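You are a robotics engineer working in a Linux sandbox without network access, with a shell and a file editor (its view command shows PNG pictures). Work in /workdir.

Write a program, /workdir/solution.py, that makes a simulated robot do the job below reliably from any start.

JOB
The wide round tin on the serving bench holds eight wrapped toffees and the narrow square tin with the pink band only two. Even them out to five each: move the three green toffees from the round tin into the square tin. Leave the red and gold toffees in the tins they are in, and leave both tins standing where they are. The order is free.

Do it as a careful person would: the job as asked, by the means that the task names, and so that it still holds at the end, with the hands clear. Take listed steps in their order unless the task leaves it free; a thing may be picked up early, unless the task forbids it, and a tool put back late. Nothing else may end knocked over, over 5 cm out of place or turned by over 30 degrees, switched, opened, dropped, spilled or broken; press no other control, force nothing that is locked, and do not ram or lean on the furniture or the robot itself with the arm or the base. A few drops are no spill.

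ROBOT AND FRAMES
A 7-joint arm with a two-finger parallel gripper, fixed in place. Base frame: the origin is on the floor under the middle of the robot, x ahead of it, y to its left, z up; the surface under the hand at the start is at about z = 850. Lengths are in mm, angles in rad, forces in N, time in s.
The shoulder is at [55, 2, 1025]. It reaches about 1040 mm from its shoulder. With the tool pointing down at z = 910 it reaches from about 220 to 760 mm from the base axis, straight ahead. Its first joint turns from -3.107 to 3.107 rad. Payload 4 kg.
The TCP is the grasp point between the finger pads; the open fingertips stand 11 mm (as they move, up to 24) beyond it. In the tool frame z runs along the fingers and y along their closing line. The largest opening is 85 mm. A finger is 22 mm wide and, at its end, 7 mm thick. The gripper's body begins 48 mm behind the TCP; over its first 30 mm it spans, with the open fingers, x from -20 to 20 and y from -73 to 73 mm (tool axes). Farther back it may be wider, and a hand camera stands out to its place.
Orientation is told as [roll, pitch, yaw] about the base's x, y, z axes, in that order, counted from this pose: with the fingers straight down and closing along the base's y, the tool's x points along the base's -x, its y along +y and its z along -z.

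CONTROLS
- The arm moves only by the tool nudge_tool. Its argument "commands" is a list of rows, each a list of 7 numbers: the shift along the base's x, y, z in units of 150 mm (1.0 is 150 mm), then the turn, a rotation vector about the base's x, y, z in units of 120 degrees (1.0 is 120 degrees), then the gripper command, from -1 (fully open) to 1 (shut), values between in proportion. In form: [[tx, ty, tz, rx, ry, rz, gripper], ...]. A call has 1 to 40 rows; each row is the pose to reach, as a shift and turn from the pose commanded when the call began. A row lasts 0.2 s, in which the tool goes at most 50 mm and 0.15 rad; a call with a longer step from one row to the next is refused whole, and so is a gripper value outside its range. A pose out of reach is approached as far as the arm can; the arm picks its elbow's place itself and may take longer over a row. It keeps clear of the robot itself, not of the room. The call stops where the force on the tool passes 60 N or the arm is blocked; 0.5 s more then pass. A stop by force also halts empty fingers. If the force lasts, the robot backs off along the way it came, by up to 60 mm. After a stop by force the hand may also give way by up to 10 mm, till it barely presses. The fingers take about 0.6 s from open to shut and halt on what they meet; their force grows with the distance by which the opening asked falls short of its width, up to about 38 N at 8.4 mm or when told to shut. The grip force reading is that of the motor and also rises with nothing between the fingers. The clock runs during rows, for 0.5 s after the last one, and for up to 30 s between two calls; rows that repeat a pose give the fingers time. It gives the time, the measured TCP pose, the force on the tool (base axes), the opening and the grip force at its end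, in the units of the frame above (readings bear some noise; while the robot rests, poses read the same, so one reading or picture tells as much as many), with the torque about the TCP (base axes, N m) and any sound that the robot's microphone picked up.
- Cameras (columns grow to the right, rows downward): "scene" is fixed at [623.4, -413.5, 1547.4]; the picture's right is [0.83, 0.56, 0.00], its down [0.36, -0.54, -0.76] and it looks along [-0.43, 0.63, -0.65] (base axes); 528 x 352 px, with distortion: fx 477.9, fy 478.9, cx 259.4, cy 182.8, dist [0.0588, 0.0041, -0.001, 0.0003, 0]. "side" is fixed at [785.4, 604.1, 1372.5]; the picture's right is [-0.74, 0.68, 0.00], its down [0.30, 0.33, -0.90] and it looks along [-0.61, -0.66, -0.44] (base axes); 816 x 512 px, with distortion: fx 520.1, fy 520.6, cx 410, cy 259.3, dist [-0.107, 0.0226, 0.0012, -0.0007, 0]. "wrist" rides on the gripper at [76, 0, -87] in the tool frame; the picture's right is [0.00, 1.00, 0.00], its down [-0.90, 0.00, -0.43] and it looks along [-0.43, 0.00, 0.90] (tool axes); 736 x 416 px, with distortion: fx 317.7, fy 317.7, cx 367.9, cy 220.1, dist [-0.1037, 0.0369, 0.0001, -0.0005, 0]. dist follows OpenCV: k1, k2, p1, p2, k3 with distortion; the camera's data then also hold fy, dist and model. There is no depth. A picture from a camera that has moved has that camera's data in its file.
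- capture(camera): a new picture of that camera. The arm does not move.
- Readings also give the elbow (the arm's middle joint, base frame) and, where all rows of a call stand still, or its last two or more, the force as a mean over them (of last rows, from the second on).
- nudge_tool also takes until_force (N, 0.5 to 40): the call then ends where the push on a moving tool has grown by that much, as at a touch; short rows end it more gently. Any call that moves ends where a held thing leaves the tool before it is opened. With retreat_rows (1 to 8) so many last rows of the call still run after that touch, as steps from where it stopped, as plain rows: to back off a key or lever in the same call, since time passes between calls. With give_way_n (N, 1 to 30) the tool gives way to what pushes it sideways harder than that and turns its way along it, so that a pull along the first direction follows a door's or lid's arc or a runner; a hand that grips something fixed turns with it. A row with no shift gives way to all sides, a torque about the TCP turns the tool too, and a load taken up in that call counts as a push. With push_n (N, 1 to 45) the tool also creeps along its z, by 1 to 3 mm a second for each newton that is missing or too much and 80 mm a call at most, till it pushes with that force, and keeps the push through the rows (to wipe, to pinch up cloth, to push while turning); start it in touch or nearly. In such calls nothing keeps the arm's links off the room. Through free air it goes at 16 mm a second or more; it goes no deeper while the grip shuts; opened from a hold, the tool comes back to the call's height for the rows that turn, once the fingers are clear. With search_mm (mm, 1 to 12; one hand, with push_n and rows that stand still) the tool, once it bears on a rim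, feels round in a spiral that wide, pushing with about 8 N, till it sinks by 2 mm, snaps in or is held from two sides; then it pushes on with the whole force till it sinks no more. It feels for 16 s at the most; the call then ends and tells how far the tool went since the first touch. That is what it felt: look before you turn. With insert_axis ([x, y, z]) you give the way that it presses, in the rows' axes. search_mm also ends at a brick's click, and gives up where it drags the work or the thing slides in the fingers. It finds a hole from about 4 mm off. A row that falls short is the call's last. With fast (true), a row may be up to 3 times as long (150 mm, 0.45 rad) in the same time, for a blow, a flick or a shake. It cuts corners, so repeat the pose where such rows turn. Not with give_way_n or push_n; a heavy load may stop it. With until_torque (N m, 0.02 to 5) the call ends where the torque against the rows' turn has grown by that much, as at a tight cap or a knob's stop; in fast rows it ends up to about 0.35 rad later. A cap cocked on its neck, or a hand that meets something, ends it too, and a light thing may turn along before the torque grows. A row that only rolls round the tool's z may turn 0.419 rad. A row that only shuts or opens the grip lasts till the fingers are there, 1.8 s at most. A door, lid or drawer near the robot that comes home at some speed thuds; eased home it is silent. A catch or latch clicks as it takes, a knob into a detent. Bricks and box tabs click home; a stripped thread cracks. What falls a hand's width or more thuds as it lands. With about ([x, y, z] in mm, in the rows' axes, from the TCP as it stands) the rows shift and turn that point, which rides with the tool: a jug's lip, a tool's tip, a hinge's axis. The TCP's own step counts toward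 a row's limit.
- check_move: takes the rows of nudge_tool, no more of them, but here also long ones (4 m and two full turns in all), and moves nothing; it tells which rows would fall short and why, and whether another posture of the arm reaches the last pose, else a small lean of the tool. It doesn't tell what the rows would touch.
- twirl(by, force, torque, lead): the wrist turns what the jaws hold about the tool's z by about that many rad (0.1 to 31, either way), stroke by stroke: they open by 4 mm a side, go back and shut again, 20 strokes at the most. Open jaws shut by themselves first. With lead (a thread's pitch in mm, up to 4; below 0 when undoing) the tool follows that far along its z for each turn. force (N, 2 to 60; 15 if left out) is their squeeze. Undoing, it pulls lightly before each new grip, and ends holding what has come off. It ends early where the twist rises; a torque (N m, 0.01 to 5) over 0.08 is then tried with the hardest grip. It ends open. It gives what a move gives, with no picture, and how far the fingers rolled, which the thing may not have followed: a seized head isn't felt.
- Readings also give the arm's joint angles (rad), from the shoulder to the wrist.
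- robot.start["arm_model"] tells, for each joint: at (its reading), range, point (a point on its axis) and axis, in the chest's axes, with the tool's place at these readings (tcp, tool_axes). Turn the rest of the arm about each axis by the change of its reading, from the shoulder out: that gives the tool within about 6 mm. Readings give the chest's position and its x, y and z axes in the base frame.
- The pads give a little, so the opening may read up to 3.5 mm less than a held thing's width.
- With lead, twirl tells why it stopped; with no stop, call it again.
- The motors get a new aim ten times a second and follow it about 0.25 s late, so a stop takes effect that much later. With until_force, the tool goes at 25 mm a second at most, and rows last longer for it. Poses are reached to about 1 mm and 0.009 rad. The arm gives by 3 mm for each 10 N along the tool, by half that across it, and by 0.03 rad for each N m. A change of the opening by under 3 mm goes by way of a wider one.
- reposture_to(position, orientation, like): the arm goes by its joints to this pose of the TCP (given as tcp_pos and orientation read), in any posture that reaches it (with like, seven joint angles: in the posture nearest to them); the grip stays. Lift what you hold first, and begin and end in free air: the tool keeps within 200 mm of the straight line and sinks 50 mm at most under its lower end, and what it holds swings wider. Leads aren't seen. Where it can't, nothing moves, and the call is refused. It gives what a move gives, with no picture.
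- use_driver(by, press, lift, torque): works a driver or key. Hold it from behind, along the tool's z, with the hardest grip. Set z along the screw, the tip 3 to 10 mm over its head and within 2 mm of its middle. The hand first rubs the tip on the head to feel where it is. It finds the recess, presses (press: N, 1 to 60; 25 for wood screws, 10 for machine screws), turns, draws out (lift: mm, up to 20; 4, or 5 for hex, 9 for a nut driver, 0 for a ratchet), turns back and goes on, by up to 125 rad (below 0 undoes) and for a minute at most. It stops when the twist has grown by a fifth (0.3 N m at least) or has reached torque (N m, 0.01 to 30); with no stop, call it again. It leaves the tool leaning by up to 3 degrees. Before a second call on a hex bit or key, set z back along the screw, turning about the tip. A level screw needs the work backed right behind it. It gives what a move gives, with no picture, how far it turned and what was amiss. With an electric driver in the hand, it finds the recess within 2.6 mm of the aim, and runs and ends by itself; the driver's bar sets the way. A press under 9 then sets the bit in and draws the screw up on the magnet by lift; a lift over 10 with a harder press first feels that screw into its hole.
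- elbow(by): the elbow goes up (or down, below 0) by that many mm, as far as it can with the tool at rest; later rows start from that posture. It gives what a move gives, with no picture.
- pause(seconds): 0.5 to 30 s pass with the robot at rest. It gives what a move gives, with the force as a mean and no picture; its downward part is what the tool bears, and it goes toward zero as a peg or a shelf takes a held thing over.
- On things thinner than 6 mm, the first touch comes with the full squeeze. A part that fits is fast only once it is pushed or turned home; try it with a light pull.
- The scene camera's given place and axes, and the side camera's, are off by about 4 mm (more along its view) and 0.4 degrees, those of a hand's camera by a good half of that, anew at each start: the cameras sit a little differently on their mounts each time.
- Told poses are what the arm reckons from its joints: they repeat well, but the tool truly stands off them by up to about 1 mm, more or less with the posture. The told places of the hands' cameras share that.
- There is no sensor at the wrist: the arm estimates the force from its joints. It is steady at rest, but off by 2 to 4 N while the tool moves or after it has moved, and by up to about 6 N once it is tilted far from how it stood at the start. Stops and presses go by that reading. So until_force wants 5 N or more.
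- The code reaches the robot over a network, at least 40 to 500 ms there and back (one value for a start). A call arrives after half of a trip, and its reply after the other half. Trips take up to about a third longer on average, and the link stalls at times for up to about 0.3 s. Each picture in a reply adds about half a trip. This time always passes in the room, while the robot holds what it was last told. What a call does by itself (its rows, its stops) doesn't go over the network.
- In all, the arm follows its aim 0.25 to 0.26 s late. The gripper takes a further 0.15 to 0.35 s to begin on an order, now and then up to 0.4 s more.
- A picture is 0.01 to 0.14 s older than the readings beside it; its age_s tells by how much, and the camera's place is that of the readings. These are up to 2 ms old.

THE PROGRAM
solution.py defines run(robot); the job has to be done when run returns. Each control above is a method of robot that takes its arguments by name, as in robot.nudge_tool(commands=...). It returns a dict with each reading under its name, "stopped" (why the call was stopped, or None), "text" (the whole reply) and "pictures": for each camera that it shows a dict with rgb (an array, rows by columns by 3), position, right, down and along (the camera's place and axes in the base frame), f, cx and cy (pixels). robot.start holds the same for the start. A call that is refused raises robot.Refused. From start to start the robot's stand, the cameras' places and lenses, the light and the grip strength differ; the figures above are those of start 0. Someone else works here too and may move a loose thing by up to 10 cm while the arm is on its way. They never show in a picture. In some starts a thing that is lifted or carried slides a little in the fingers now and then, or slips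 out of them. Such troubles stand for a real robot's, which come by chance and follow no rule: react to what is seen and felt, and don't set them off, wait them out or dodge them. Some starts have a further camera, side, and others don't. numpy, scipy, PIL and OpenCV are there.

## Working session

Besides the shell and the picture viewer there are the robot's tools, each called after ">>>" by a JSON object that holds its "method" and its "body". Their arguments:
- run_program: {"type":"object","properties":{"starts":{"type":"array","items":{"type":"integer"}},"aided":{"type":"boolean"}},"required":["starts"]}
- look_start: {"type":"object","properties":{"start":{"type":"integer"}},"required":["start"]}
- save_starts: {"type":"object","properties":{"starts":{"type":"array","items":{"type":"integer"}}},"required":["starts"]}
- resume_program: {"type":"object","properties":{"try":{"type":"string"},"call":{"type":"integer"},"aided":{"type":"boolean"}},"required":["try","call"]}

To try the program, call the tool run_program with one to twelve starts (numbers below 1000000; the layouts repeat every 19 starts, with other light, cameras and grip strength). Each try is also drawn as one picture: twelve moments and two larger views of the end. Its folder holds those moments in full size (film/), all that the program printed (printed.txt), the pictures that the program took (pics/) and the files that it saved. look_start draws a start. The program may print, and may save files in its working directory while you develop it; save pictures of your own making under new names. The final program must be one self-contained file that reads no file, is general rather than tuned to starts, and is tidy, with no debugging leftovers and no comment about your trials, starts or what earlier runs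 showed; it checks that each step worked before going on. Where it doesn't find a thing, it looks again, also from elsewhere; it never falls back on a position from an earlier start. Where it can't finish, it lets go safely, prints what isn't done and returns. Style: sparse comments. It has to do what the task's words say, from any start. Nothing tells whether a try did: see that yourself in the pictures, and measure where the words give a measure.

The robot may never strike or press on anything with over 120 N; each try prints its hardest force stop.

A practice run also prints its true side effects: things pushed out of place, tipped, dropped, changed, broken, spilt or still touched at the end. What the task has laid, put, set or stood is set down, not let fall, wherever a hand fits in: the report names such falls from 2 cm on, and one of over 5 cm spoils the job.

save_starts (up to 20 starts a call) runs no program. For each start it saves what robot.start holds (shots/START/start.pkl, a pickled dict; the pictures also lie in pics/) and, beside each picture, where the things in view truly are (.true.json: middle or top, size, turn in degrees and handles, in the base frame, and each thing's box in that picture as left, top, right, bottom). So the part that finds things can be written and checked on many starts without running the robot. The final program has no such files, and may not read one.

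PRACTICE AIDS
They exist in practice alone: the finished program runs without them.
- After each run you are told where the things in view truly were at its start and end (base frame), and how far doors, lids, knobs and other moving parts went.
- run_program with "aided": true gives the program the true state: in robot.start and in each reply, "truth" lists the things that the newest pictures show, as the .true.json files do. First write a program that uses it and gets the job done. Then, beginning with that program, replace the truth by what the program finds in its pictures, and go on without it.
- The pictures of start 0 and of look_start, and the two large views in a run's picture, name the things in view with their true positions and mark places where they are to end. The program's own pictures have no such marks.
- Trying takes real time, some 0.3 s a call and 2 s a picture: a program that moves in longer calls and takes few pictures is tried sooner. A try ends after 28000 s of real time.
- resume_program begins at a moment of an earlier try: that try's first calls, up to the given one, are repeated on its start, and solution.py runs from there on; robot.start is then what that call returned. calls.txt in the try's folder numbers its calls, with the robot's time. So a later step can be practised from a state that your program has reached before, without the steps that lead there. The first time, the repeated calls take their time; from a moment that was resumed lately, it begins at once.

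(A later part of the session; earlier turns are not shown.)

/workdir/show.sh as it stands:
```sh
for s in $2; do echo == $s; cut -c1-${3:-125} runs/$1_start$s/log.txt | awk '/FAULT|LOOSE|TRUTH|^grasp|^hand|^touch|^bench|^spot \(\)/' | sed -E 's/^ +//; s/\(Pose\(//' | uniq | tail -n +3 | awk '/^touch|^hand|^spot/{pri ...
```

>>> {"method": "run_program", "body": {"starts": [4,5,16,17], "aided": true}}

```text
start 4: the program ran to its end; ended at 301 s after 152 calls; force stops 0; side effects: none; picture: runs/016_start4/film.png
truly, at the start (base frame, mm): wrapped toffee middle [498.0, 250.0, 860.0], turned 0.0 degrees; empty tea tin middle [470.0, 0.0, 906.0], turned 0.0 degrees; wrapped toffee middle [455.0, 276.0, 860.0], turned 0.0 degrees; wrapped toffee middle [455.0, 224.0, 860.0], turned 0.0 degrees; wrapped toffee middle [426.0, 299.0, 860.0], turned -130.0 degrees; wrapped toffee middle [413.0, 217.0, 860.0], turned -63.0 degrees; tin of toffees middle [470.0, 250.0, 888.0], turned 0.0 degrees; wrapped toffee middle [470.0, 316.0, 860.0], turned 180.0 degrees
truly, at the end (base frame, mm): empty tea tin middle [470.0, 0.0, 906.0], turned 0.0 degrees; wrapped toffee middle [479.0, 5.0, 865.0], turned -66.0 degrees; wrapped toffee middle [491.0, 18.0, 867.0], turned -58.0 degrees
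truly, parts that move: cream candle button slides from 0 (shut) to 2 (open) mm: -0 at the start, -0 to -0 on the way, -0 at the end
Done: the three green toffees are in the square tin.

start 5: the program ran to its end; ended at 282 s after 142 calls; force stops 0; side effects: none; picture: runs/016_start5/film.png
truly, at the start (base frame, mm): wrapped toffee middle [448.0, 300.0, 860.0], turned 0.0 degrees; empty tea tin middle [420.0, 50.0, 906.0], turned 0.0 degrees; wrapped toffee middle [405.0, 326.0, 860.0], turned 0.0 degrees; wrapped toffee middle [405.0, 274.0, 860.0], turned 0.0 degrees; wrapped toffee middle [363.0, 267.0, 860.0], turned -63.0 degrees; wrapped toffee middle [376.0, 349.0, 860.0], turned -130.0 degrees; tin of toffees middle [420.0, 300.0, 888.0], turned 0.0 degrees; wrapped toffee middle [400.0, 237.0, 860.0], turned -9.0 degrees; wrapped toffee middle [420.0, 366.0, 860.0], turned 180.0 degrees
truly, at the end (base frame, mm): wrapped toffee middle [421.0, 51.0, 860.0], turned 1.0 degrees; empty tea tin middle [420.0, 50.0, 906.0], turned 0.0 degrees; wrapped toffee middle [444.0, 36.0, 861.0], turned 88.0 degrees; wrapped toffee middle [413.0, 67.0, 873.0], turned 34.0 degrees
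truly, parts that move: cream candle button slides from 0 (shut) to 2 (open) mm: -0 at the start, -0 to -0 on the way, -0 at the end; top serving bench drawer slides from 0 (shut) to 638 (open) mm: 0 at the start, 0 to 0 on the way, 0 at the end
Done: the three green toffees are in the square tin.

start 16: the program ran to its end; ended at 289 s after 154 calls; force stops 0; side effects: none; picture: runs/016_start16/film.png
truly, at the start (base frame, mm): wrapped toffee middle [448.0, 300.0, 860.0], turned 0.0 degrees; empty tea tin middle [420.0, 50.0, 906.0], turned 0.0 degrees; wrapped toffee middle [405.0, 326.0, 860.0], turned 0.0 degrees; wrapped toffee middle [405.0, 274.0, 860.0], turned 0.0 degrees; wrapped toffee middle [376.0, 349.0, 860.0], turned -130.0 degrees; wrapped toffee middle [363.0, 267.0, 860.0], turned -63.0 degrees; tin of toffees middle [420.0, 300.0, 888.0], turned 0.0 degrees; wrapped toffee middle [420.0, 366.0, 860.0], turned 180.0 degrees
truly, at the end (base frame, mm): wrapped toffee middle [408.0, 52.0, 860.0], turned 11.0 degrees; empty tea tin middle [420.0, 50.0, 906.0], turned 0.0 degrees; wrapped toffee middle [443.0, 36.0, 861.0], turned -101.0 degrees; wrapped toffee middle [418.0, 48.0, 872.0], turned 27.0 degrees
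truly, parts that move: cream candle button slides from 0 (shut) to 2 (open) mm: -0 at the start, -0 to -0 on the way, -0 at the end; top serving bench drawer slides from 0 (shut) to 638 (open) mm: 0 at the start, 0 to 0 on the way, 0 at the end
Done: the three green toffees are in the square tin.

start 17: the program ran to its end; ended at 298 s after 139 calls; force stops 0; side effects: none; picture: runs/016_start17/film.png
truly, at the start (base frame, mm): wrapped toffee middle [448.0, 300.0, 860.0], turned 0.0 degrees; empty tea tin middle [420.0, 50.0, 906.0], turned 0.0 degrees; wrapped toffee middle [405.0, 326.0, 860.0], turned 0.0 degrees; wrapped toffee middle [405.0, 274.0, 860.0], turned 0.0 degrees; wrapped toffee middle [363.0, 267.0, 860.0], turned -63.0 degrees; tin of toffees middle [420.0, 300.0, 888.0], turned 0.0 degrees; wrapped toffee middle [376.0, 349.0, 860.0], turned -130.0 degrees; wrapped toffee middle [400.0, 237.0, 860.0], turned -9.0 degrees; wrapped toffee middle [420.0, 366.0, 860.0], turned 180.0 degrees; wrapped toffee middle [485.0, 314.0, 860.0], turned 111.0 degrees
truly, at the end (base frame, mm): wrapped toffee middle [409.0, 56.0, 861.0], turned -22.0 degrees; empty tea tin middle [420.0, 50.0, 906.0], turned 0.0 degrees; wrapped toffee middle [437.0, 58.0, 866.0], turned 63.0 degrees; wrapped toffee middle [438.0, 40.0, 860.0], turned 15.0 degrees
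truly, parts that move: cream candle button slides from 0 (shut) to 2 (open) mm: -0 at the start, -0 to -0 on the way, -0 at the end; top serving bench drawer slides from 0 (shut) to 638 (open) mm: 0 at the start, 0 to 0 on the way, 0 at the end
Done: the three green toffees are in the square tin.
```

```bash
cd /workdir && sh show.sh 016 "4 5 16 17" | grep -v "grasp None"; grep -A22 -E "^FAULT drag" runs/016_start4/log.txt | grep -E "mv|touch|^round|spot" | cut -c1-140 | head -12
```

```text
== 4

grasp [454.  225.7 879.1] -3.14 0 0.07) 27) touch 0.35
FAULT cramp [482.5 182.6]
FAULT drag [483.5 184.6] 2.37
grasp [481.9 190.1 887.1] 4.99 -0.24 0) 0) touch 4.78
grasp [454.5 274.1 879.1] 3.14 0 -0.07) 27) touch 0.22
FAULT cramp [399.9 259.6]
TRUTH tin of toffees ((469.00 250.00 888.00) 0.00)
grasp [480.4 194.7 879.3] -1.29 -0.24 0) 32) touch 5.45
grasp [495.7 249.6 877.8] 3.14 0 0) 27) touch 0.63 hand 0.98
FAULT drag [404.4 260.1] 3.00
grasp [407.2 259.7 887.8] -3.28 -0.12 0) 0) touch 3.31
grasp [480.9 194.8 879.3] -1.29 -0.24 0) 32) touch 5.45
grasp [417.3 254.5 879.7] 3.00 -0.24 0) 27) touch 0.79 hand 0.98
grasp [481.1 194.8 879.6] -1.29 -0.24 0) 29) touch 2.75 hand 0.95
== 5

grasp [405.2 274.9 879.1] -3.14 0 0.07) 27) touch -0.46
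FAULT cramp [487.7 279.7]
grasp [405.2 323.1 879.1] 3.14 0 -0.07) 27) touch -0.17
FAULT cramp [434.  230.4]
TRUTH tin of toffees ((420.00 298.00 888.00) 0.00)
FAULT drag [432.1 233.9] 1.82
grasp [431.4 236.7 887.8] -1.33 -0.12 0) 0) touch 2.88
TRUTH tin of toffees ((421.00 298.00 888.00) 0.00)
grasp [448.3 297.1 877.8] -3.14 0 0) 27) touch -0.27 hand 0.94
FAULT drag [485.4 276.5] 2.65
grasp [479.6 277.7 887. ] -3.63 0.24 -0.07) 0) touch 4.34
grasp [430.2 246.6 879.7] -1.33 -0.24 0) 27) touch 0.52
TRUTH tin of toffees ((420.00 298.00 888.00) 0.00) hand 0.85
FAULT drag [490.2 277.8] 3.00
grasp [484.8 280.3 887. ] -3.28 0.24 0.07) 0) touch 4.25
grasp [475.1 279.5 880.5] 3.14 0.50 0) 20) touch -0.75
TRUTH tin of toffees ((421.00 298.00 888.00) 0.00) hand 0.59
== 16

grasp [405.3 275.5 879.1] 3.14 0 0.07) 27) touch -0.32
FAULT cramp [352.9 309.1]
FAULT drag [349.4 310.8] 2.58
grasp [355.3 310.8 887. ] -3.44 -0.24 0.07) 0) touch 4.10
grasp [405.3 323.3 879.1] -3.14 0 -0.07) 27) touch -0.27
FAULT cramp [453.7 361.5]
FAULT drag [454.3 359.7] 0.84
grasp [451.7 354.3 887. ] -2.30 0.24 -0.07) 0) touch 4.22
grasp [447.9 299.  877.8] -3.14 0 0) 27) touch -0.17 hand 0.99
FAULT drag [452.2 362.8] 0.77
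grasp [449.3 357.9 887.1] 4.17 0.24 0) 0) touch 4.31
TRUTH tin of toffees ((421.00 301.00 888.00) 0.00)
grasp [447.1 351.3 880.1] -2.11 0.36 0) 27) touch 4.25 hand 0.67
grasp [362.6 309.5 881.3] -3.44 -0.36 0.07) 31) spot ()
grasp [362.2 308.6 879.4] -3.25 -0.36 0) 36) spot ()
grasp [362.5 309.4 879.7] 3.11 -0.36 0) 32) touch 4.45 hand 0.94
== 17

grasp [403.7 275.5 879.1] 3.14 0 0.07) 27) touch -0.13
FAULT cramp [471.3 347. ]
FAULT drag [468.  345.8] 0.77
grasp [463.9 341.8 887.1] -2.37 0.24 0) 0) touch 3.86
grasp [403.8 323.6 879.1] -3.14 0 -0.07) 27) touch -0.24
FAULT cramp [432.3 233.1]
FAULT drag [466.3 345.2] 0.77
grasp [464.2 343.2 887.8] 3.91 0.12 0) 0)
grasp [446.4 299.6 877.8] -3.14 0 0) 27) touch 0.03 hand 0.98
FAULT drag [429.  231.3] 1.40
grasp [428.5 237.  887.1] 4.80 -0.24 0) 0) touch 4.71
grasp [462.4 341.2 879.9] -2.37 0.24 0) 23) touch 2.69 hand 0.85
grasp [429.5 244.6 881.6] 4.54 -0.36 0.07) 20) touch -0.47 hand 0.96
   #31 mv 71.70 (473.30 220.60 1020.10) (0.00 -0.24 -1.29) op 0.00 q7 1.07  
spot (([483.9 183.8] 2.30 0.92))
   #33 mv 76.80 (480.10 198.40 925.20) (0.00 -0.24 -1.29) op 0.00 q7 1.02  
spot (([483.1 184.8] 2.30 0.91))
   #35 mv 79.00 (480.00 194.60 903.40) (-0.01 -0.24 -1.29) op 0.00 q7 1.01  
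   #36 mv 81.30 (481.80 191.20 891.80) (0.00 -0.24 -1.29) op 0.00 q7 1.00 stopped in row 8: the force on the tool changed by as much a 
touch 4.78
   #37 mv 83.70 (481.20 211.90 888.40) (0.00 -0.24 -1.29) op 0.00 q7 0.97  
   #38 mv 85.70 (472.30 243.80 1017.60) (0.00 -0.24 -1.29) op 0.00 q7 1.03  
   #39 mv 89.50 (405.30 -0.60 1050.60) (-0.01 -0.00 3.14) op 0.00 q7 0.03  
   #41 mv 92.20 (432.60 250.30 1098.70) (0.00 -0.00 3.14) op 0.00 q7 -0.61  
   #89 mv 182.70 (422.90 256.80 1020.50) (-0.00 -0.12 3.00) op 0.00 q7 -0.81  
```

```bash
cd /workdir && ls && cat build.sh && wc -l src/*.py && cat src/a_geom.py src/b_view.py
```

```text
build.sh
dev.py
ed.py
exp_base.py
mont.py
pics
runs
safe_solution.py
shots
show.sh
solution.py
src
src_old1
st1.py
st2.py
start0
t1.py
t2.py
t3.py
t4.py
t5.py
t6.py
t7.py
t8.py
truth.py
if [ "$1" = dev ]; then cat src/[a-f]_*.py $2 src/z_debug.py > solution.py
else cat src/[a-f]_*.py | grep -vE '^\s*log\(|# dev$' > solution.py; fi
python3 -c "import ast;ast.parse(open('solution.py').read())"
  125 src/a_geom.py
  150 src/b_view.py
   92 src/c_toffee.py
  121 src/d_plan.py
   76 src/e_arm.py
  279 src/f_job.py
   20 src/y_cramp.py
   20 src/y_fault.py
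   52 src/z_debug.py
  935 total
"""Move the three green toffees from the round tin into the square tin."""
from contextlib import suppress
from dataclasses import dataclass, replace
from functools import cache
from itertools import product

import cv2
import numpy as np
from scipy.optimize import least_squares
from scipy.spatial.transform import Rotation

# Lengths are in mm, angles in rad.
BENCH_Z = 850.0
TRAVEL_Z = BENCH_Z + 170
CLEAR_Z = BENCH_Z + 300
BENCH_MIDDLE = np.array([450.0, 0.0])
REACH = (250.0, 640.0)
SEARCH_SHIFTS = ((0, 0), (150, 0), (150, 260), (0, 260), (-110, 0), (0, -240), (150, -240), (280, 0))
TIN_FLOOR = 4.0
TOFFEE_LENGTH, TOFFEE_WIDTH, TOFFEE_HEIGHT = 30.0, 15.0, 12.0
GREENS = 3
MAX_OPENING = 85.0
CAMERA_IN_TOOL = np.array([76.0, 0.0, -87.0])
TOOL_DOWN = np.diag([-1.0, 1.0, -1.0])


def turn2d(angle):
    c, s = np.cos(angle), np.sin(angle)
    return np.array([[c, -s], [s, c]])


def wrap(angle, period=2 * np.pi):
    return (angle + period / 2) % period - period / 2


def bearing(point):
    return float(np.arctan2(point[1], point[0]))


def at_height(xy, z):
    xy = np.asarray(xy, float)
    return np.concatenate([xy, np.full(xy.shape[:-1] + (1,), z)], axis=-1)


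@cache
def tool_axes(yaw, pitch=0.0, roll=0.0):
    return Rotation.from_euler("ZYX", [yaw, pitch, roll]).as_matrix() @ TOOL_DOWN


def box_distance(points, centre, yaw, half, corner):
    """Signed distance in the plane to a box with rounded corners."""
    q = np.abs((points[..., :2] - centre) @ turn2d(yaw)) - (np.asarray(half) - corner)
    return np.linalg.norm(np.maximum(q, 0), axis=-1) + np.minimum(q.max(axis=-1), 0) - corner


@dataclass
class Tin:
    """An open tin whose outline is a rounded square; corner == half makes it round."""
    name: str
    half: float
    corner: float
    height: float
    hues: tuple
    xy: np.ndarray = None
    yaw: float = 0.0
    base: float = BENCH_Z

    @property
    def top(self):
        return self.base + self.height

    @property
    def floor(self):
        return self.base + TIN_FLOOR

    @property
    def is_round(self):
        return self.corner == self.half

    def outline(self, step=2.0):
        """Points round the rim, from its middle, and their outward normals."""
        flat = self.half - self.corner
        along = np.arange(-flat, flat, step)
        arc = np.arange(0, np.pi / 2, step / self.corner)
        normals = np.r_[np.tile([1.0, 0.0], (len(along), 1)), np.c_[np.cos(arc), np.sin(arc)]]
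        points = np.c_[np.full(len(normals), flat), np.r_[along, np.full(len(arc), flat)]]
        points = points + self.corner * normals
        turns = [turn2d(self.yaw + k * np.pi / 2).T for k in range(4)]
        return np.vstack([points @ t for t in turns]), np.vstack([normals @ t for t in turns])

    def outside(self, points):
        return box_distance(points, self.xy, self.yaw, self.half, self.corner)

    def wall_distance(self, points):
        sideways = np.abs(self.outside(points) + 1.1) - 1.8
        above = points[..., 2] - self.top
        return np.where(above > 0, np.hypot(np.maximum(sideways, 0), above), sideways)


ROUND_TIN = Tin("round tin", 90.5, 90.5, 76.0, hues=(345, 372))
SQUARE_TIN = Tin("square tin", 36.4, 14.0, 113.0, hues=(305, 355))


def fingertip(opening):
    """How far the fingertips stand beyond the TCP; they swing on links."""
    return np.sqrt(57.5 ** 2 - (opening / 2 - 5.7) ** 2) - 33.2


def finger_spheres(opening):
    """The fingers and their links as rows of x, y, z, radius in the tool frame."""
    y, tip = opening / 2, fingertip(opening)
    elbow, knuckle = (y + 27, tip - 51), (62.0 + opening / 40, -67.0 - opening / 4)
    bars = [((y + 3.5, tip - 3.5), (y + 3.5, tip - 38), 11.0, 3.5),
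            ((y + 8, tip - 24), (y + 10, tip - 44), 11.0, 5.0),
            ((y + 10, tip - 42), elbow, 13.5, 6.5),
            (elbow, knuckle, 13.5, 6.5),
            ((y + 7.5, tip - 44.5), (13.0, -70.0), 19.5, 6.0)]
    spheres = []
    for start, end, half_width, radius in bars:
        count = int(np.hypot(*np.subtract(end, start)) / radius) + 2
        for (by, bz), side, k in product(np.linspace(start, end, count), (-1, 1), (-1, 0, 1)):
            spheres.append((k * (half_width - radius), side * by, bz, radius))
    return np.array(spheres)


class View:
    """A picture with its camera's geometry; `hidden` holds spheres that block the sight."""

    def __init__(self, picture, shift=0.0, hidden=()):
        self.rgb = np.asarray(picture["rgb"], np.float32)
        self.position = np.asarray(picture["position"], float) + shift
        self.axes = np.array([picture[k] for k in ("right", "down", "along")], float)
        self.focal = np.array([picture["f"], picture.get("fy", picture["f"])])
        self.centre = np.array([picture["cx"], picture["cy"]])
        self.dist = picture.get("dist", np.zeros(5))
        self.free = np.zeros(self.rgb.shape[:2], np.uint8)
        self.free[2:-2, 2:-2] = 1
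        for *point, radius in hidden:
            depth = (point - self.position) @ self.axes[2]
            pixel = self.project(np.array(point))
            if pixel[0] > -1e3:
                size = int(self.focal[0] * (radius + 4) / depth)
                cv2.circle(self.free, (int(pixel[0]), int(pixel[1])), size, 0, -1)

    def project(self, points):
        p = (points - self.position) @ self.axes.T
        depth = np.maximum(p[..., 2], 1e-3)
        x, y = p[..., 0] / depth, p[..., 1] / depth
        r2 = x * x + y * y
        k1, k2, p1, p2, k3 = self.dist
        gain = 1 + r2 * (k1 + r2 * (k2 + r2 * k3))
        bent = np.stack([x * gain + 2 * p1 * x * y + p2 * (r2 + 2 * x * x),
                         y * gain + 2 * p2 * x * y + p1 * (r2 + 2 * y * y)], axis=-1)
        in_front = (p[..., 2] > 1) & (r2 < 3)
        return np.where(in_front[..., None], bent * self.focal + self.centre, -1e4)

    def sample(self, points):
        """Colours at a 2-D array of points, and which of them are in sight."""
        pixels = self.project(points).astype(np.float32)
        colours = cv2.remap(self.rgb, pixels, None, cv2.INTER_LINEAR, borderMode=cv2.BORDER_REPLICATE)
        return colours, cv2.remap(self.free, pixels, None, cv2.INTER_NEAREST) > 0

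    def cross(self, points, z):
        """Where the lines of sight to these points cross the height z."""
        rays = points - self.position
        return self.position + rays * ((z - self.position[2]) / rays[..., 2:])


def grid(centre, reach, step):
    ticks = np.arange(-reach, reach + step / 2, step)
    return np.stack(np.meshgrid(ticks, ticks), axis=-1) + centre


def correlate(image, kernel):
    return cv2.filter2D(image.astype(np.float32), -1, kernel.astype(np.float32),
                        borderType=cv2.BORDER_CONSTANT)


def hue_mask(colours, low, high, saturation):
    hsv = cv2.cvtColor(colours / 255, cv2.COLOR_RGB2HSV)
    return ((hsv[..., 0] - low) % 360 < high - low) & (hsv[..., 1] > saturation) & (hsv[..., 2] > 0.1)


def warmth(colours):
    """High on the wood and on what mirrors it, low inside a tin."""
    return colours[..., 0] - 0.6 * colours[..., 2]


def rim_candidates(view, tin, centre, reach, count=1):
    """Places at which edges in the plane of the rim follow the tin's outline, with scores."""
    step = 1.5 if reach < 200 else 2.0
    cells = grid(centre, reach + 1.3 * tin.half, step)
    colours, seen = view.sample(at_height(cells, tin.top))
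    seen = cv2.erode(seen.astype(np.uint8), np.ones((5, 5), np.uint8))
    gy, gx = np.gradient(cv2.GaussianBlur(warmth(colours), (0, 0), 1.0))
    weight = seen / np.sqrt(gx * gx + gy * gy + 16)
    gx, gy = gx * weight, gy * weight
    size = int(tin.half * 1.42 / step) + 1
    yaws = [0.0] if tin.is_round else np.radians(np.arange(-45, 45, 5))
    scores = []
    for yaw in yaws:
        points, normals = replace(tin, yaw=yaw).outline(step / 2)
        cols, rows = (np.round(points / step).astype(int) + size).T
        kernel = np.zeros((2 * size + 1, 2 * size + 1, 3))
        np.add.at(kernel, (rows, cols), at_height(normals, 1.0) / len(normals))
        match = correlate(gx, kernel[..., 0]) + correlate(gy, kernel[..., 1])
        scores.append(match / np.maximum(correlate(seen, kernel[..., 2]), 0.6))
    best, best_yaw = np.max(scores, axis=0), np.argmax(scores, axis=0)
    best[np.linalg.norm(cells - centre, axis=-1) > reach] = -1
    found = []
    for _ in range(count):
        i = np.unravel_index(best.argmax(), best.shape)
        found.append((float(best[i]), replace(tin, xy=cells[i], yaw=yaws[best_yaw[i]])))
        best[np.linalg.norm(cells - cells[i], axis=-1) < 15] = -1
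    return found


def label_share(view, tin):
    """The share of the tin's visible outer wall that has the colour of its label."""
    points, normals = tin.outline()
    facing = ((view.position[:2] - tin.xy - points) * normals).sum(1) > 20
    if not facing.any():
        return 0.0
    wall = np.array([at_height(tin.xy + points[facing], tin.base + k * tin.height)
                     for k in np.linspace(0.1, 0.75, 12)])
    colours, seen = view.sample(wall)
    return float((hue_mask(colours, *tin.hues, 0.5 if tin.is_round else 0.2) & seen).mean())


def likely_places(tin, views):
    """Where a tin may stand, by its outline and its label's colour, summed over the pictures."""
    votes = [(n, score - 0.5 + 3 * min(label_share(view, trial), 0.1), trial)
             for n, view in enumerate(views) for score, trial in rim_candidates(view, tin, BENCH_MIDDLE, 550, 6)]

    def support(trial):
        near = [(n, score) for n, score, other in votes if np.linalg.norm(other.xy - trial.xy) < 20]
        return sum(max((score for m, score in near if m == n), default=0) for n in range(len(views)))

    places = []
    for _, _, trial in sorted(votes, key=lambda vote: -support(vote[2]) - vote[1]):
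        if support(trial) > 0.35 and all(np.linalg.norm(trial.xy - place.xy) > 30 for place in places):
            places.append(trial)
    return places[:2]


def fit_rim(view, tin, rough=False):
    """Refine a tin's place on its rim's edge; also gives the share of the rim that agrees."""
    agree = 0.0
    for span in (7.0, 3.5, 2.5) if rough else (3.0, 2.5):
        points, normals = tin.outline()
        offsets = np.arange(-span - 1, span + 1.1, 0.25)
        lines = tin.xy + points[:, None] + offsets[:, None] * normals[:, None]
        colours, seen = view.sample(at_height(lines, tin.top))
        level = cv2.GaussianBlur(warmth(colours), (0, 0), sigmaX=2, sigmaY=1)
        strength = np.gradient(level, 0.25, axis=1)[:, 4:-4]
        usable = seen.all(axis=1) & (strength.max(axis=1) > 2)
        if usable.mean() < 0.3:
            return 0.0, tin
        edge = lines[np.arange(len(lines)), strength.argmax(axis=1) + 4][usable]
        edge = at_height(edge, tin.top)

        def moved(p, start=tin):
            return replace(start, xy=start.xy + p[:2], yaw=start.yaw + p[2] / 50, base=start.base + p[3])

        def misfit(p, edge=edge):
            trial = moved(p)
            return np.r_[trial.outside(view.cross(edge, trial.top)),
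                         0.05 * p[2], (0.02 if rough else 1e3) * p[3]]

        fit = least_squares(misfit, np.zeros(4), loss="soft_l1", f_scale=0.5)
        tin = moved(fit.x)
        agree = (np.abs(fit.fun[:-2]) < 1.5).sum() / max(seen.all(axis=1).sum(), 0.5 * len(points))
    return float(agree), tin
```

```bash
cd /workdir && cat src/c_toffee.py src/d_plan.py
```

```text
@dataclass
class Toffee:
    xy: np.ndarray
    yaw: float
    floor: float

    @property
    def middle(self):
        return at_height(self.xy, self.floor + TOFFEE_HEIGHT / 2)


def in_sight(eye, points, tins):
    """Whether no tin's wall stands between the eye and each point."""
    clear = np.ones(points.shape[:-1], bool)
    for tin in tins:
        inside = tin.outside(points) < 0
        rise = (tin.top - points[..., 2:]) / (eye[2] - points[..., 2:])
        for share in np.linspace(0.1, 1, 10):
            clear &= (tin.outside(points + (eye - points) * rise * share) < 0) == inside
    return clear


def greenness(colours):
    red, green, blue = np.moveaxis(cv2.GaussianBlur(colours, (0, 0), 0.8), -1, 0)
    return np.clip(((green - np.maximum(red, blue)) / (green + 15) - 0.07) / 0.12, 0, 1)


def toffee_distance(points, xy, yaw):
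    """Signed distance in the plane to a toffee: its body and the two twists of its wrapper."""
    return np.minimum(box_distance(points, xy, yaw, (9.5, TOFFEE_WIDTH / 2), 3.0),
                      box_distance(points, xy, yaw, (TOFFEE_LENGTH / 2 + 1, 4.0), 1.0))


class Patch:
    """A piece of the floor that toffees lie on, redrawn as seen from straight above."""

    def __init__(self, view, centre, reach, tins, holder=None):
        tins = [tin for tin in tins if tin.xy is not None]
        self.step = max(0.6, reach / 250)
        self.floor = holder.floor if holder else BENCH_Z
        self.cells = grid(centre, reach, self.step)
        points = at_height(self.cells, self.floor + TOFFEE_HEIGHT / 2)
        self.colours, self.seen = view.sample(points)
        self.seen &= in_sight(view.position, points, tins)
        for tin in tins:
            self.seen &= tin.outside(points) < -3 if tin is holder else tin.outside(points) > 0
        self.green = greenness(self.colours) * self.seen
        self.green[self.blob_areas(self.green > 0.3) > GREENS * TOFFEE_LENGTH * TOFFEE_WIDTH] = 0

    def blob_areas(self, mask):
        """For each cell of a mask, the area of the blob that it is part of."""
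        _, blobs, stats, _ = cv2.connectedComponentsWithStats(mask.astype(np.uint8))
        return stats[blobs, cv2.CC_STAT_AREA] * self.step ** 2 * mask

    def change_from(self, earlier):
        """The area that has turned green or ceased to be."""
        return (np.abs(self.green - earlier.green) > 0.5).sum() * self.step ** 2

    def greens(self, least, crowded=False):
        """Green toffees, best match first; green round about counts against one unless crowded."""
        window = grid(np.zeros(2), round(22 / self.step) * self.step, self.step)
        yaws = np.radians(np.arange(0, 180, 4))
        kernels = []
        for yaw in yaws:
            distance = toffee_distance(window, 0.0, yaw)
            body, ring = distance < 0, (distance > 1.5) & (distance < 5)
            kernels.append(body / body.sum() - (0.3 if crowded else 0.8) * ring / ring.sum())
        green, found = self.green.copy(), []
        while len(found) < 2 * GREENS:
            scores = np.array([correlate(green, kernel) for kernel in kernels])
            k, row, col = np.unravel_index(scores.argmax(), scores.shape)
            if scores[k, row, col] < least:
                break
            found.append(Toffee(self.cells[row, col], yaws[k], self.floor))
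            found[-1].score = float(scores[k, row, col])  # dev
            green[toffee_distance(self.cells, found[-1].xy, yaws[k]) < 1.5] = 0
        return found

    def things(self):
        """Cells that stand out from the floor round them, in colour or by being darker."""
        if not self.seen.any():
            return self.seen
        colours = cv2.GaussianBlur(self.colours, (0, 0), 1.0) + 8
        chroma = colours / colours.sum(axis=-1, keepdims=True)
        odd = np.linalg.norm(chroma - np.median(chroma[self.seen], axis=0), axis=-1) > 0.19
        level = colours.mean(axis=-1)
        disc = cv2.getStructuringElement(cv2.MORPH_ELLIPSE, (int(20 / self.step) | 1,) * 2)
        dark = level < 0.6 * cv2.morphologyEx(level, cv2.MORPH_CLOSE, disc)
        mask = ((odd | dark | (self.green > 0.5)) & self.seen).astype(np.uint8)
        return self.blob_areas(cv2.morphologyEx(mask, cv2.MORPH_OPEN, np.ones((3, 3), np.uint8))) > 70


@dataclass
class Pose:
    position: np.ndarray
    yaw: float
    pitch: float = 0.0
    roll: float = 0.0

    @property
    def axes(self):
        return tool_axes(self.yaw, self.pitch, self.roll)

    def point(self, in_tool):
        return self.position + np.asarray(in_tool) @ self.axes.T

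    def backed(self, distance):
        return replace(self, position=self.point([0, 0, -distance]))

    def shifted(self, xy):
        return replace(self, position=self.position + at_height(xy, 0.0))

    def backed_to(self, z):
        return self.backed((self.position[2] - z) / self.axes[2, 2])


@cache
def hand_spheres(opening):
    """The whole hand, and the room between its pads, which a wall must stay out of too."""
    gap = [(x, share * opening, fingertip(opening) - 3.5, 3.5)
           for x, share in product((-7.5, 7.5), np.linspace(-0.5, 0.5, 9))]
    palm = [(0, y, -85, 22) for y in (-22, 0, 22)] + [(0, 0, z, 42) for z in (-125, -150, -175, -200)]
    camera = [(82, 0, -98, 22), (-50, 0, -82, 22), (-50, 0, -105, 22)]
    return np.vstack([finger_spheres(opening), gap, palm, camera])


def clearance(pose, spheres, tins, backs=(0,)):
    """The least gap between the hand and the tins, at a pose and on the way to it."""
    centres = pose.point(spheres[:, :3]) - np.multiply.outer(backs, pose.axes[:, 2])[:, None]
    return min((tin.wall_distance(centres) - spheres[:, 3]).min() for tin in tins)


@cache
def grasp_styles():
    """Ways to take a toffee as (cost, turn, pitch, roll, slide, gap), the plainest first."""
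    styles = []
    for turn, pitch, roll, slide, gap in product(
            np.radians(np.arange(-75, 91, 15)), (0, 0.12, -0.12, 0.24, -0.24, 0.36, -0.36, 0.5, -0.5),
            (0, 0.07, -0.07, 0.16, -0.16), (0, 4, -4, 8, -8), (6.0, 4.0, 2.5)):
        cost = (3 * np.sin(turn) ** 2 + 2.5 * abs(np.sin(2 * turn)) + 4 * abs(pitch) + 12 * abs(roll)
                + abs(slide) / 3 + (6 - gap) ** 2 / 5)
        styles.append((cost, turn, pitch, roll, slide, gap))
    return sorted(styles)


def plan_grasp(toffee, clutter, tins, easy_yaw, shut=False):
    """The plainest pose and opening round a toffee, or shut on top of it, clear of all else; or None."""
    neighbours = np.vstack([at_height(clutter[::5], toffee.floor + z) for z in (3, TOFFEE_HEIGHT)])
    best, least = None, np.inf
    for (cost, turn, pitch, roll, slide, gap), flip in product(grasp_styles(), (0, np.pi)):
        swing = wrap(toffee.yaw + turn + flip - easy_yaw)
        if cost > least:
            break
        if abs(swing) > 2.3:
            continue
        along, across = abs(np.sin(turn)), abs(np.cos(turn))
        width = max(TOFFEE_LENGTH * along + 10 * across, 18 * along + TOFFEE_WIDTH * across)
        opening = 0 if shut else round(width + 2 * gap)
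        pose = Pose(np.zeros(3), easy_yaw + swing, pitch, roll)
        lowest = 11 * abs(np.sin(pitch)) + (opening / 2 + 7) * abs(np.sin(roll))
        tip = at_height(toffee.xy + turn2d(pose.yaw)[:, 0] * slide, toffee.floor + lowest)
        bite = (tip - at_height(toffee.xy, toffee.floor + TOFFEE_HEIGHT)) @ pose.axes[:, 2]
        tip[2] += shut * (bite - 2)
        pose.position = tip - pose.point([0, 0, fingertip(opening)])
        near = (neighbours - tip) @ pose.axes
        beside = box_distance(near[near[:, 2] < 1], 0.0, 0.0, (11, opening / 2 + 7), 1.0).min(initial=99)
        cost += 0.3 * abs(swing) + max(0, 8 - bite) + 1.5 * max(0, 3.5 - beside)
        if bite < 4.5 or beside < 0.5 or cost > least:
            continue
        room = clearance(pose, hand_spheres(opening), tins)
        if room > 1:
            room = clearance(pose, hand_spheres(opening), tins, np.arange(0, 110, 12))
            cost += 1.5 * max(0, 5 - room)
            cost += 3 * (not in_sight(pose.backed(40).point(CAMERA_IN_TOOL), toffee.middle, tins))
            if room > 1 and cost < least:
                best, least = (pose, opening), cost
    return best


def plan_drag(toffee, clutter, tins, pose):
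    """The end of the short drag from this pose that gives a hemmed-in toffee the most room."""
    def room(shift):
        return min(min(clearance(pose.shifted(share * shift), hand_spheres(0), tins),
                       toffee_distance(clutter, toffee.xy + share * shift, toffee.yaw).min(initial=99)) / share
                   for share in (0.25, 0.5, 1.0))

    return pose.shifted(max((turn2d(angle) @ (22, 0) for angle in np.radians(np.arange(0, 360, 15))), key=room))


def deepest(tin, xy, yaw, opening):
    """The lowest pose over a place in the tin's mouth at which the fingers can still open."""
    hand = finger_spheres(opening)
    pose = Pose(at_height(xy, tin.top + fingertip(opening)), yaw)
    while pose.position[2] > tin.floor + 30 and clearance(pose.backed(-1), hand, [tin]) > 2.0:
        pose = pose.backed(-1)
    return pose


def plan_release(tin, patch, opening, easy_yaw):
    """Where to let go, so that the toffee comes down between the red and gold ones."""
    others = patch.cells[patch.things() & (patch.green < 0.2)]
    options = []
    for quarter, aside in product(range(4), np.arange(-4, 4.1, 0.5)):
        swing = wrap(tin.yaw + quarter * np.pi / 2 - easy_yaw)
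        if abs(swing) < 1.7:
            yaw = easy_yaw + swing
            xy = tin.xy + turn2d(yaw)[:, 1] * aside
            overlap = np.clip(1 - toffee_distance(others, xy, yaw) / 4, 0, 1).sum() * patch.step ** 2
            options.append((overlap + 2 * aside ** 2 + 5 * abs(swing), yaw, xy))
    _, yaw, xy = min(options, key=lambda option: option[0])
    return deepest(tin, xy, yaw, opening)
```

```bash
cd /workdir && cat src/e_arm.py src/f_job.py
```

```text
class Trouble(Exception):
    """A step failed in a way that trying again will not mend."""


class Arm:
    """The robot's controls in terms of poses, with its newest readings."""

    def __init__(self, robot):
        self.robot = robot
        self.reading = robot.start
        self.asked_opening = self.opening
        self.camera_error = np.zeros(3)

    @property
    def opening(self):
        return float(self.reading["opening"])

    @property
    def holding(self):
        return self.asked_opening == 0 and self.opening > 3

    @property
    def pose(self):
        roll, pitch, yaw = self.reading["orientation"]
        return Pose(np.array(self.reading["tcp_pos"], float), yaw, pitch, roll)

    def easy_yaw(self, xy):
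        """The yaw at which the wrist would be in the middle of its range over this place."""
        here = self.pose
        return here.yaw - self.reading["joint angles"][6] + wrap(bearing(xy) - bearing(here.position))

    def move(self, target, opening=None, step=40.0, rest=1, **options):
        """Go straight to a pose; true if nothing stopped the move and the tool got there."""
        if opening is not None:
            self.asked_opening = opening
        grip = float(np.clip(1 - 2 * self.asked_opening / MAX_OPENING, -1, 1))
        easy = self.easy_yaw(target.position)
        target = replace(target, yaw=easy + wrap(target.yaw - easy))
        begin, end = (np.r_[p.position, p.yaw, p.pitch, p.roll] for p in (self.pose, target))
        count = int(max(np.linalg.norm((end - begin)[:3]) / step, np.linalg.norm((end - begin)[3:]) / 0.13)) + 1
        path = [Pose(p[:3], *p[3:]) for p in np.linspace(begin, end, count + 1)[1:]] + [target] * rest
        for first in range(0, len(path), 20):
            start, leg = self.pose, path[first:first + 20]
            rows = [[*((p.position - start.position) / 150).tolist(),
                     *(Rotation.from_matrix(p.axes @ start.axes.T).as_rotvec() / np.radians(120)).tolist(), grip]
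                    for p in leg]
            self.reading = self.robot.nudge_tool(commands=rows, **options)
            here = self.pose
            if (self.reading["stopped"] or np.linalg.norm(here.position - leg[-1].position) > 5
                    or np.abs(here.axes - leg[-1].axes).max() > 0.03):
                return False
        return True

    def set_opening(self, opening):
        self.move(self.pose, opening, rest=3)

    def straighten(self):
        """Take a plain posture where the tool is: elbow up, wrist in the middle of its range."""
        position = self.pose.position
        angle = bearing(position)
        with suppress(self.robot.Refused):
            self.reading = self.robot.reposture_to(position=position.tolist(), orientation=[0, 0, wrap(angle + np.pi)],
                                                   like=[angle, 0.2, 0, 1.45, 0, 1.6, 0])

    def view_of(self, picture, on_hand):
        if not on_hand:
            return View(picture)
        pose, fingers = self.pose, finger_spheres(self.opening)
        hidden = np.c_[pose.point(fingers[:, :3]), fingers[:, 3]]
        return View(picture, pose.axes @ self.camera_error, hidden)

    def look(self, camera="wrist"):
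        picture = self.robot.capture(camera=camera)["pictures"][camera]
        return self.view_of(picture, camera == "wrist")


class Job:
    def __init__(self, robot):
        self.arm = Arm(robot)
        self.fixed_cameras = [name for name in robot.start["pictures"] if name != "wrist"]
        self.round, self.square = replace(ROUND_TIN), replace(SQUARE_TIN)
        self.tins = [self.round, self.square]
        self.calibrated = False
        self.square_floor = None
        self.taken_from = None
        self.in_square = 0
        self.misses = 0

    # Getting about

    def rise(self, z=TRAVEL_Z):
        """Back out along the fingers to a height at which the hand is clear."""
        for _ in range(3):
            pose = self.arm.pose
            if pose.position[2] > z - 5:
                return
            self.arm.move(pose.backed_to(z), step=25, rest=0)
        if self.arm.pose.position[2] < TRAVEL_Z - 10:
            raise Trouble("the hand cannot be raised")

    def travel(self, pose, opening=None):
        """Cross to a pose above the tins; if that falls short, once more from higher up."""
        self.rise()
        if self.arm.move(pose, opening):
            return True
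        self.rise(CLEAR_Z)
        self.arm.straighten()
        return self.arm.move(pose)

    def look_down(self, xy, eye_z, ahead=0.0, turn=0.0):
        """A picture from over a place, which lies `ahead` of the camera's plumb line."""
        yaw = np.pi + turn
        position = at_height(xy - turn2d(yaw)[:, 0] * ahead, eye_z) - tool_axes(yaw) @ CAMERA_IN_TOOL
        radius = np.linalg.norm(position[:2])
        position[:2] *= np.clip(radius, *REACH) / radius
        self.travel(Pose(position, yaw))
        return self.arm.look()

    def look_over(self, tin, turn=0.0):
        if tin.is_round:
            return self.look_down(tin.xy, tin.top + 260, 40, turn)
        return self.look_down(tin.xy, tin.top + 175, 12, turn)

    # Finding the tins

    def measure(self, tin, view, reach):
        """Update a tin's place from a hand picture, if its rim shows within reach of the old one."""
        lifts = (0,) if self.calibrated else (-6, 0, 6)
        score, rim = max((rim_candidates(view, replace(tin, base=tin.base + lift), tin.xy, reach)[0]
                          for lift in lifts), key=lambda candidate: candidate[0])
        agree, rim = fit_rim(view, rim, rough=True)
        log("measure", tin.name, score, agree, rim.xy, rim.yaw, rim.base)
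        if score < 0.5 or agree < 0.6 or abs(rim.base - tin.base) > 15:
            return None
        tin.xy, tin.yaw = rim.xy, rim.yaw
        return rim

    def settle_over(self, tin):
        """A picture from squarely over the tin, following it if it has been moved; else None."""
        for _ in range(3):
            expected = tin.xy
            view = self.look_over(tin)
            if not self.measure(tin, view, 130):
                return None
            if np.linalg.norm(tin.xy - expected) < 15:
                return view
        return None

    def survey(self, tin):
        """Find a tin, searching ever more widely, and give a picture from over it."""
        view = self.settle_over(tin) if tin.xy is not None else None
        if view:
            return view
        for angle in (0.0, 0.5, -0.5):
            views = [self.look_down(turn2d(angle) @ BENCH_MIDDLE, BENCH_Z + 480, 60)]
            for place in likely_places(tin, views + [self.arm.look(name) for name in self.fixed_cameras]):
                tin.xy, tin.yaw = place.xy, place.yaw
                view = self.settle_over(tin)
                if view:
                    return view
        raise Trouble(f"the {tin.name} was not found")

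    def calibrate(self):
        """Measure the hand camera's offset: it turns with the hand, while the tin stays put."""
        for _ in range(3):
            self.survey(self.round)
            rows, seen, sinks = [], [], []
            for turn in (-1.3, 0.0, 1.3):
                rim = self.measure(self.round, self.look_over(self.round, turn), 20)
                if rim:
                    rows.append(np.c_[np.eye(2), -self.arm.pose.axes[:2, :2]])
                    seen.append(rim.xy)
                    sinks.append(rim.base - self.round.base)
            if len(seen) == 3:
                rows, seen = np.vstack(rows), np.hstack(seen)
                fit = np.linalg.lstsq(rows, seen, rcond=None)[0]
                log("calibrate", fit, np.abs(rows @ fit - seen).max())
                if np.abs(rows @ fit - seen).max() < 1.5 and np.linalg.norm(fit[2:]) < 12:
                    self.arm.camera_error += (*fit[2:], np.median(sinks))
                    self.round.xy, self.calibrated = fit[:2], True
                    return

    # Finding the toffees

    def floor_of(self, tin, view):
        return Patch(view, tin.xy, tin.half * (1.0 if tin.is_round else 1.3), self.tins, tin)

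    def check_square(self, let_go=False):
        """Count the greens in the square tin. They pile up, so a changed pile after letting go is one more."""
        view = self.survey(self.square)
        before, self.square_floor = self.square_floor, self.floor_of(self.square, view)
        log("change", before and self.square_floor.change_from(before))
        if let_go and self.square_floor.change_from(before) > 25:
            self.in_square += 1
        self.in_square = max(self.in_square, len(self.square_floor.greens(0.5, crowded=True)))
        log("square", self.in_square, [t.score for t in self.square_floor.greens(0.3, crowded=True)])

    def spot(self, view, xy, reach):
        """The green toffee nearest to a place, with the cells that other things cover; else None."""
        holder = self.round if self.round.outside(xy) < 0 else None
        patch = Patch(view, xy, reach + 50, self.tins, holder)
        near = [toffee for toffee in patch.greens(0.3) if np.linalg.norm(toffee.xy - xy) < reach]
        log("spot", [(t.xy, t.yaw, t.score) for t in near])
        if not near:
            return None
        toffee = min(near, key=lambda other: np.linalg.norm(other.xy - xy))
        return toffee, patch.cells[patch.things() & (toffee_distance(patch.cells, toffee.xy, toffee.yaw) > 3.5)]

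    def sightings(self):
        """Green toffees in the round tin, then any that a search of the bench turns up."""
        view = self.survey(self.round)
        found = self.floor_of(self.round, view).greens(0.4)
        log("round", [(t.xy, t.yaw, t.score) for t in found])
        for n in range(len(found)):
            yield self.spot(view, found[(n + self.misses) % len(found)].xy, 10)
        if self.in_square + len(found) >= GREENS:
            return
        middle = (self.round.xy + self.square.xy) / 2
        for shift in SEARCH_SHIFTS:
            view = self.look_down(middle + shift, BENCH_Z + 370, 50)
            for patch in (self.floor_of(self.round, view), Patch(view, middle + shift, 280, self.tins)):
                for toffee in patch.greens(0.3):
                    log("bench", toffee.xy, toffee.score)
                    yield self.spot(self.look_down(toffee.xy, TRAVEL_Z + 90), toffee.xy, 25)

    def next_target(self):
        """A green toffee that the hand can get at, as (toffee, clutter, pose, opening); else None."""
        for toffee, clutter in filter(None, self.sightings()):
            for shut in (False, True):
                grasp = plan_grasp(toffee, clutter, self.tins, self.arm.easy_yaw(toffee.xy), shut)
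                log("grasp", grasp)
                if grasp:
                    return toffee, clutter, *grasp
        return None

    # Moving a toffee

    def approach(self, toffee, pose, opening):
        """Close in on a toffee, looking again at each stage; true if the fingertips touch down as planned."""
        arm = self.arm
        if not self.travel(pose.backed_to(TRAVEL_Z), opening):
            return False
        for height in (40, 16):
            view = arm.look()
            if in_sight(view.position, toffee.middle, self.tins):
                found = self.spot(view, toffee.xy, 6)
                if found is None or abs(wrap(found[0].yaw - toffee.yaw, np.pi)) > 0.45:
                    return False
                truer = pose.shifted(found[0].xy - toffee.xy)
                if clearance(truer, hand_spheres(opening), self.tins) > 1:
                    toffee, pose = found[0], truer
            if not arm.move(pose.backed(height), step=10, until_force=10):
                return False
        arm.move(pose.backed(-6), step=2.5, rest=0, until_force=5)
        log("touch", (pose.position - arm.pose.position) @ pose.axes[:, 2])
        return (pose.position - arm.pose.position) @ pose.axes[:, 2] < (5 if opening else 9)

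    def pick(self, toffee, clutter, pose, opening):
        """True if the toffee is held and lifted; one that is hemmed in is only dragged into the open."""
        arm = self.arm
        if not self.approach(toffee, pose, opening):
            return False
        if opening == 0:
            arm.move(plan_drag(toffee, clutter, self.tins, arm.pose), step=3, push_n=5)
            return False
        self.taken_from = arm.pose.backed(1.5)
        arm.move(self.taken_from, rest=0)
        arm.set_opening(0)
        if not 6 < arm.opening < opening - 2:
            arm.set_opening(opening)
            return False
        self.rise()
        return arm.holding

    def green_in_hand(self, view):
        between_pads = at_height(grid(np.zeros(2), 8, 0.5) * (1.0, 0.6), fingertip(self.arm.opening) - 6)
        colours, _ = view.sample(self.arm.pose.point(between_pads))
        log("hand", greenness(colours).mean())
        return greenness(colours).mean() > 0.1

    def put_back(self):
        """Set the held toffee down where it was taken from."""
        arm, pose = self.arm, self.taken_from
        self.travel(pose.backed_to(TRAVEL_Z))
        arm.move(pose.backed(-3), step=5, until_force=5)
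        arm.set_opening(arm.opening + 7)
        self.rise()

    def deliver(self):
        """Let the held toffee go as deep in the square tin as the hand fits; ends early if it slips out."""
        arm, tin = self.arm, self.square
        confirmed = False
        for _ in range(4):
            pose = plan_release(tin, self.square_floor, arm.opening + 6, arm.easy_yaw(tin.xy))
            log("release", pose)
            arrived = arm.holding and self.travel(pose.backed_to(TRAVEL_Z))
            if not arm.holding:
                return
            view = arm.look()
            if not self.green_in_hand(view):
                self.put_back()
                return
            agree, rim = fit_rim(view, tin)
            log("hover", agree, rim.xy - tin.xy)
            if arrived and agree > (0.7 if confirmed else 0.85) and np.linalg.norm(rim.xy - tin.xy) < 3:
                arm.move(pose, step=5, until_force=7)
                if arm.pose.position[2] < pose.position[2] + 10 or not arm.holding:
                    arm.set_opening(arm.opening + 6)
                    return
            before = tin.xy
            self.check_square()
            confirmed = np.linalg.norm(tin.xy - before) < 2
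        raise Trouble("the hand could not be brought into the square tin")

    def work(self):
        arm = self.arm
        views = [arm.view_of(picture, name == "wrist") for name, picture in arm.reading["pictures"].items()]
        for tin in self.tins:
            for place in likely_places(tin, views)[:1]:
                tin.xy, tin.yaw = place.xy, place.yaw
        self.rise(CLEAR_Z)
        arm.straighten()
        self.calibrate()
        self.check_square()
        while self.misses < 10:
            target = self.next_target()
            if target is None and self.in_square >= GREENS:
                return
            known = self.in_square
            lifted = target is not None and self.pick(*target)
            if lifted:
                self.deliver()
            self.check_square(let_go=lifted)
            if self.in_square == known:
                self.misses += 1 if target else 5
        raise Trouble("no further green toffee could be found and taken")

    def stand_clear(self):
        if self.arm.holding:
            self.put_back()
        self.rise(CLEAR_Z)
        self.arm.set_opening(MAX_OPENING)


def run(robot):
    job = Job(robot)
    for step in (job.work, job.stand_clear):
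        try:
            step()
        except (Trouble, robot.Refused) as trouble:
            print(f"Gave up: {trouble}.")
    if job.in_square >= GREENS:
        print("Done: the three green toffees are in the square tin.")
    else:
        print(f"Not done: only {job.in_square} of the three green toffees are known to be in the square tin.")
```

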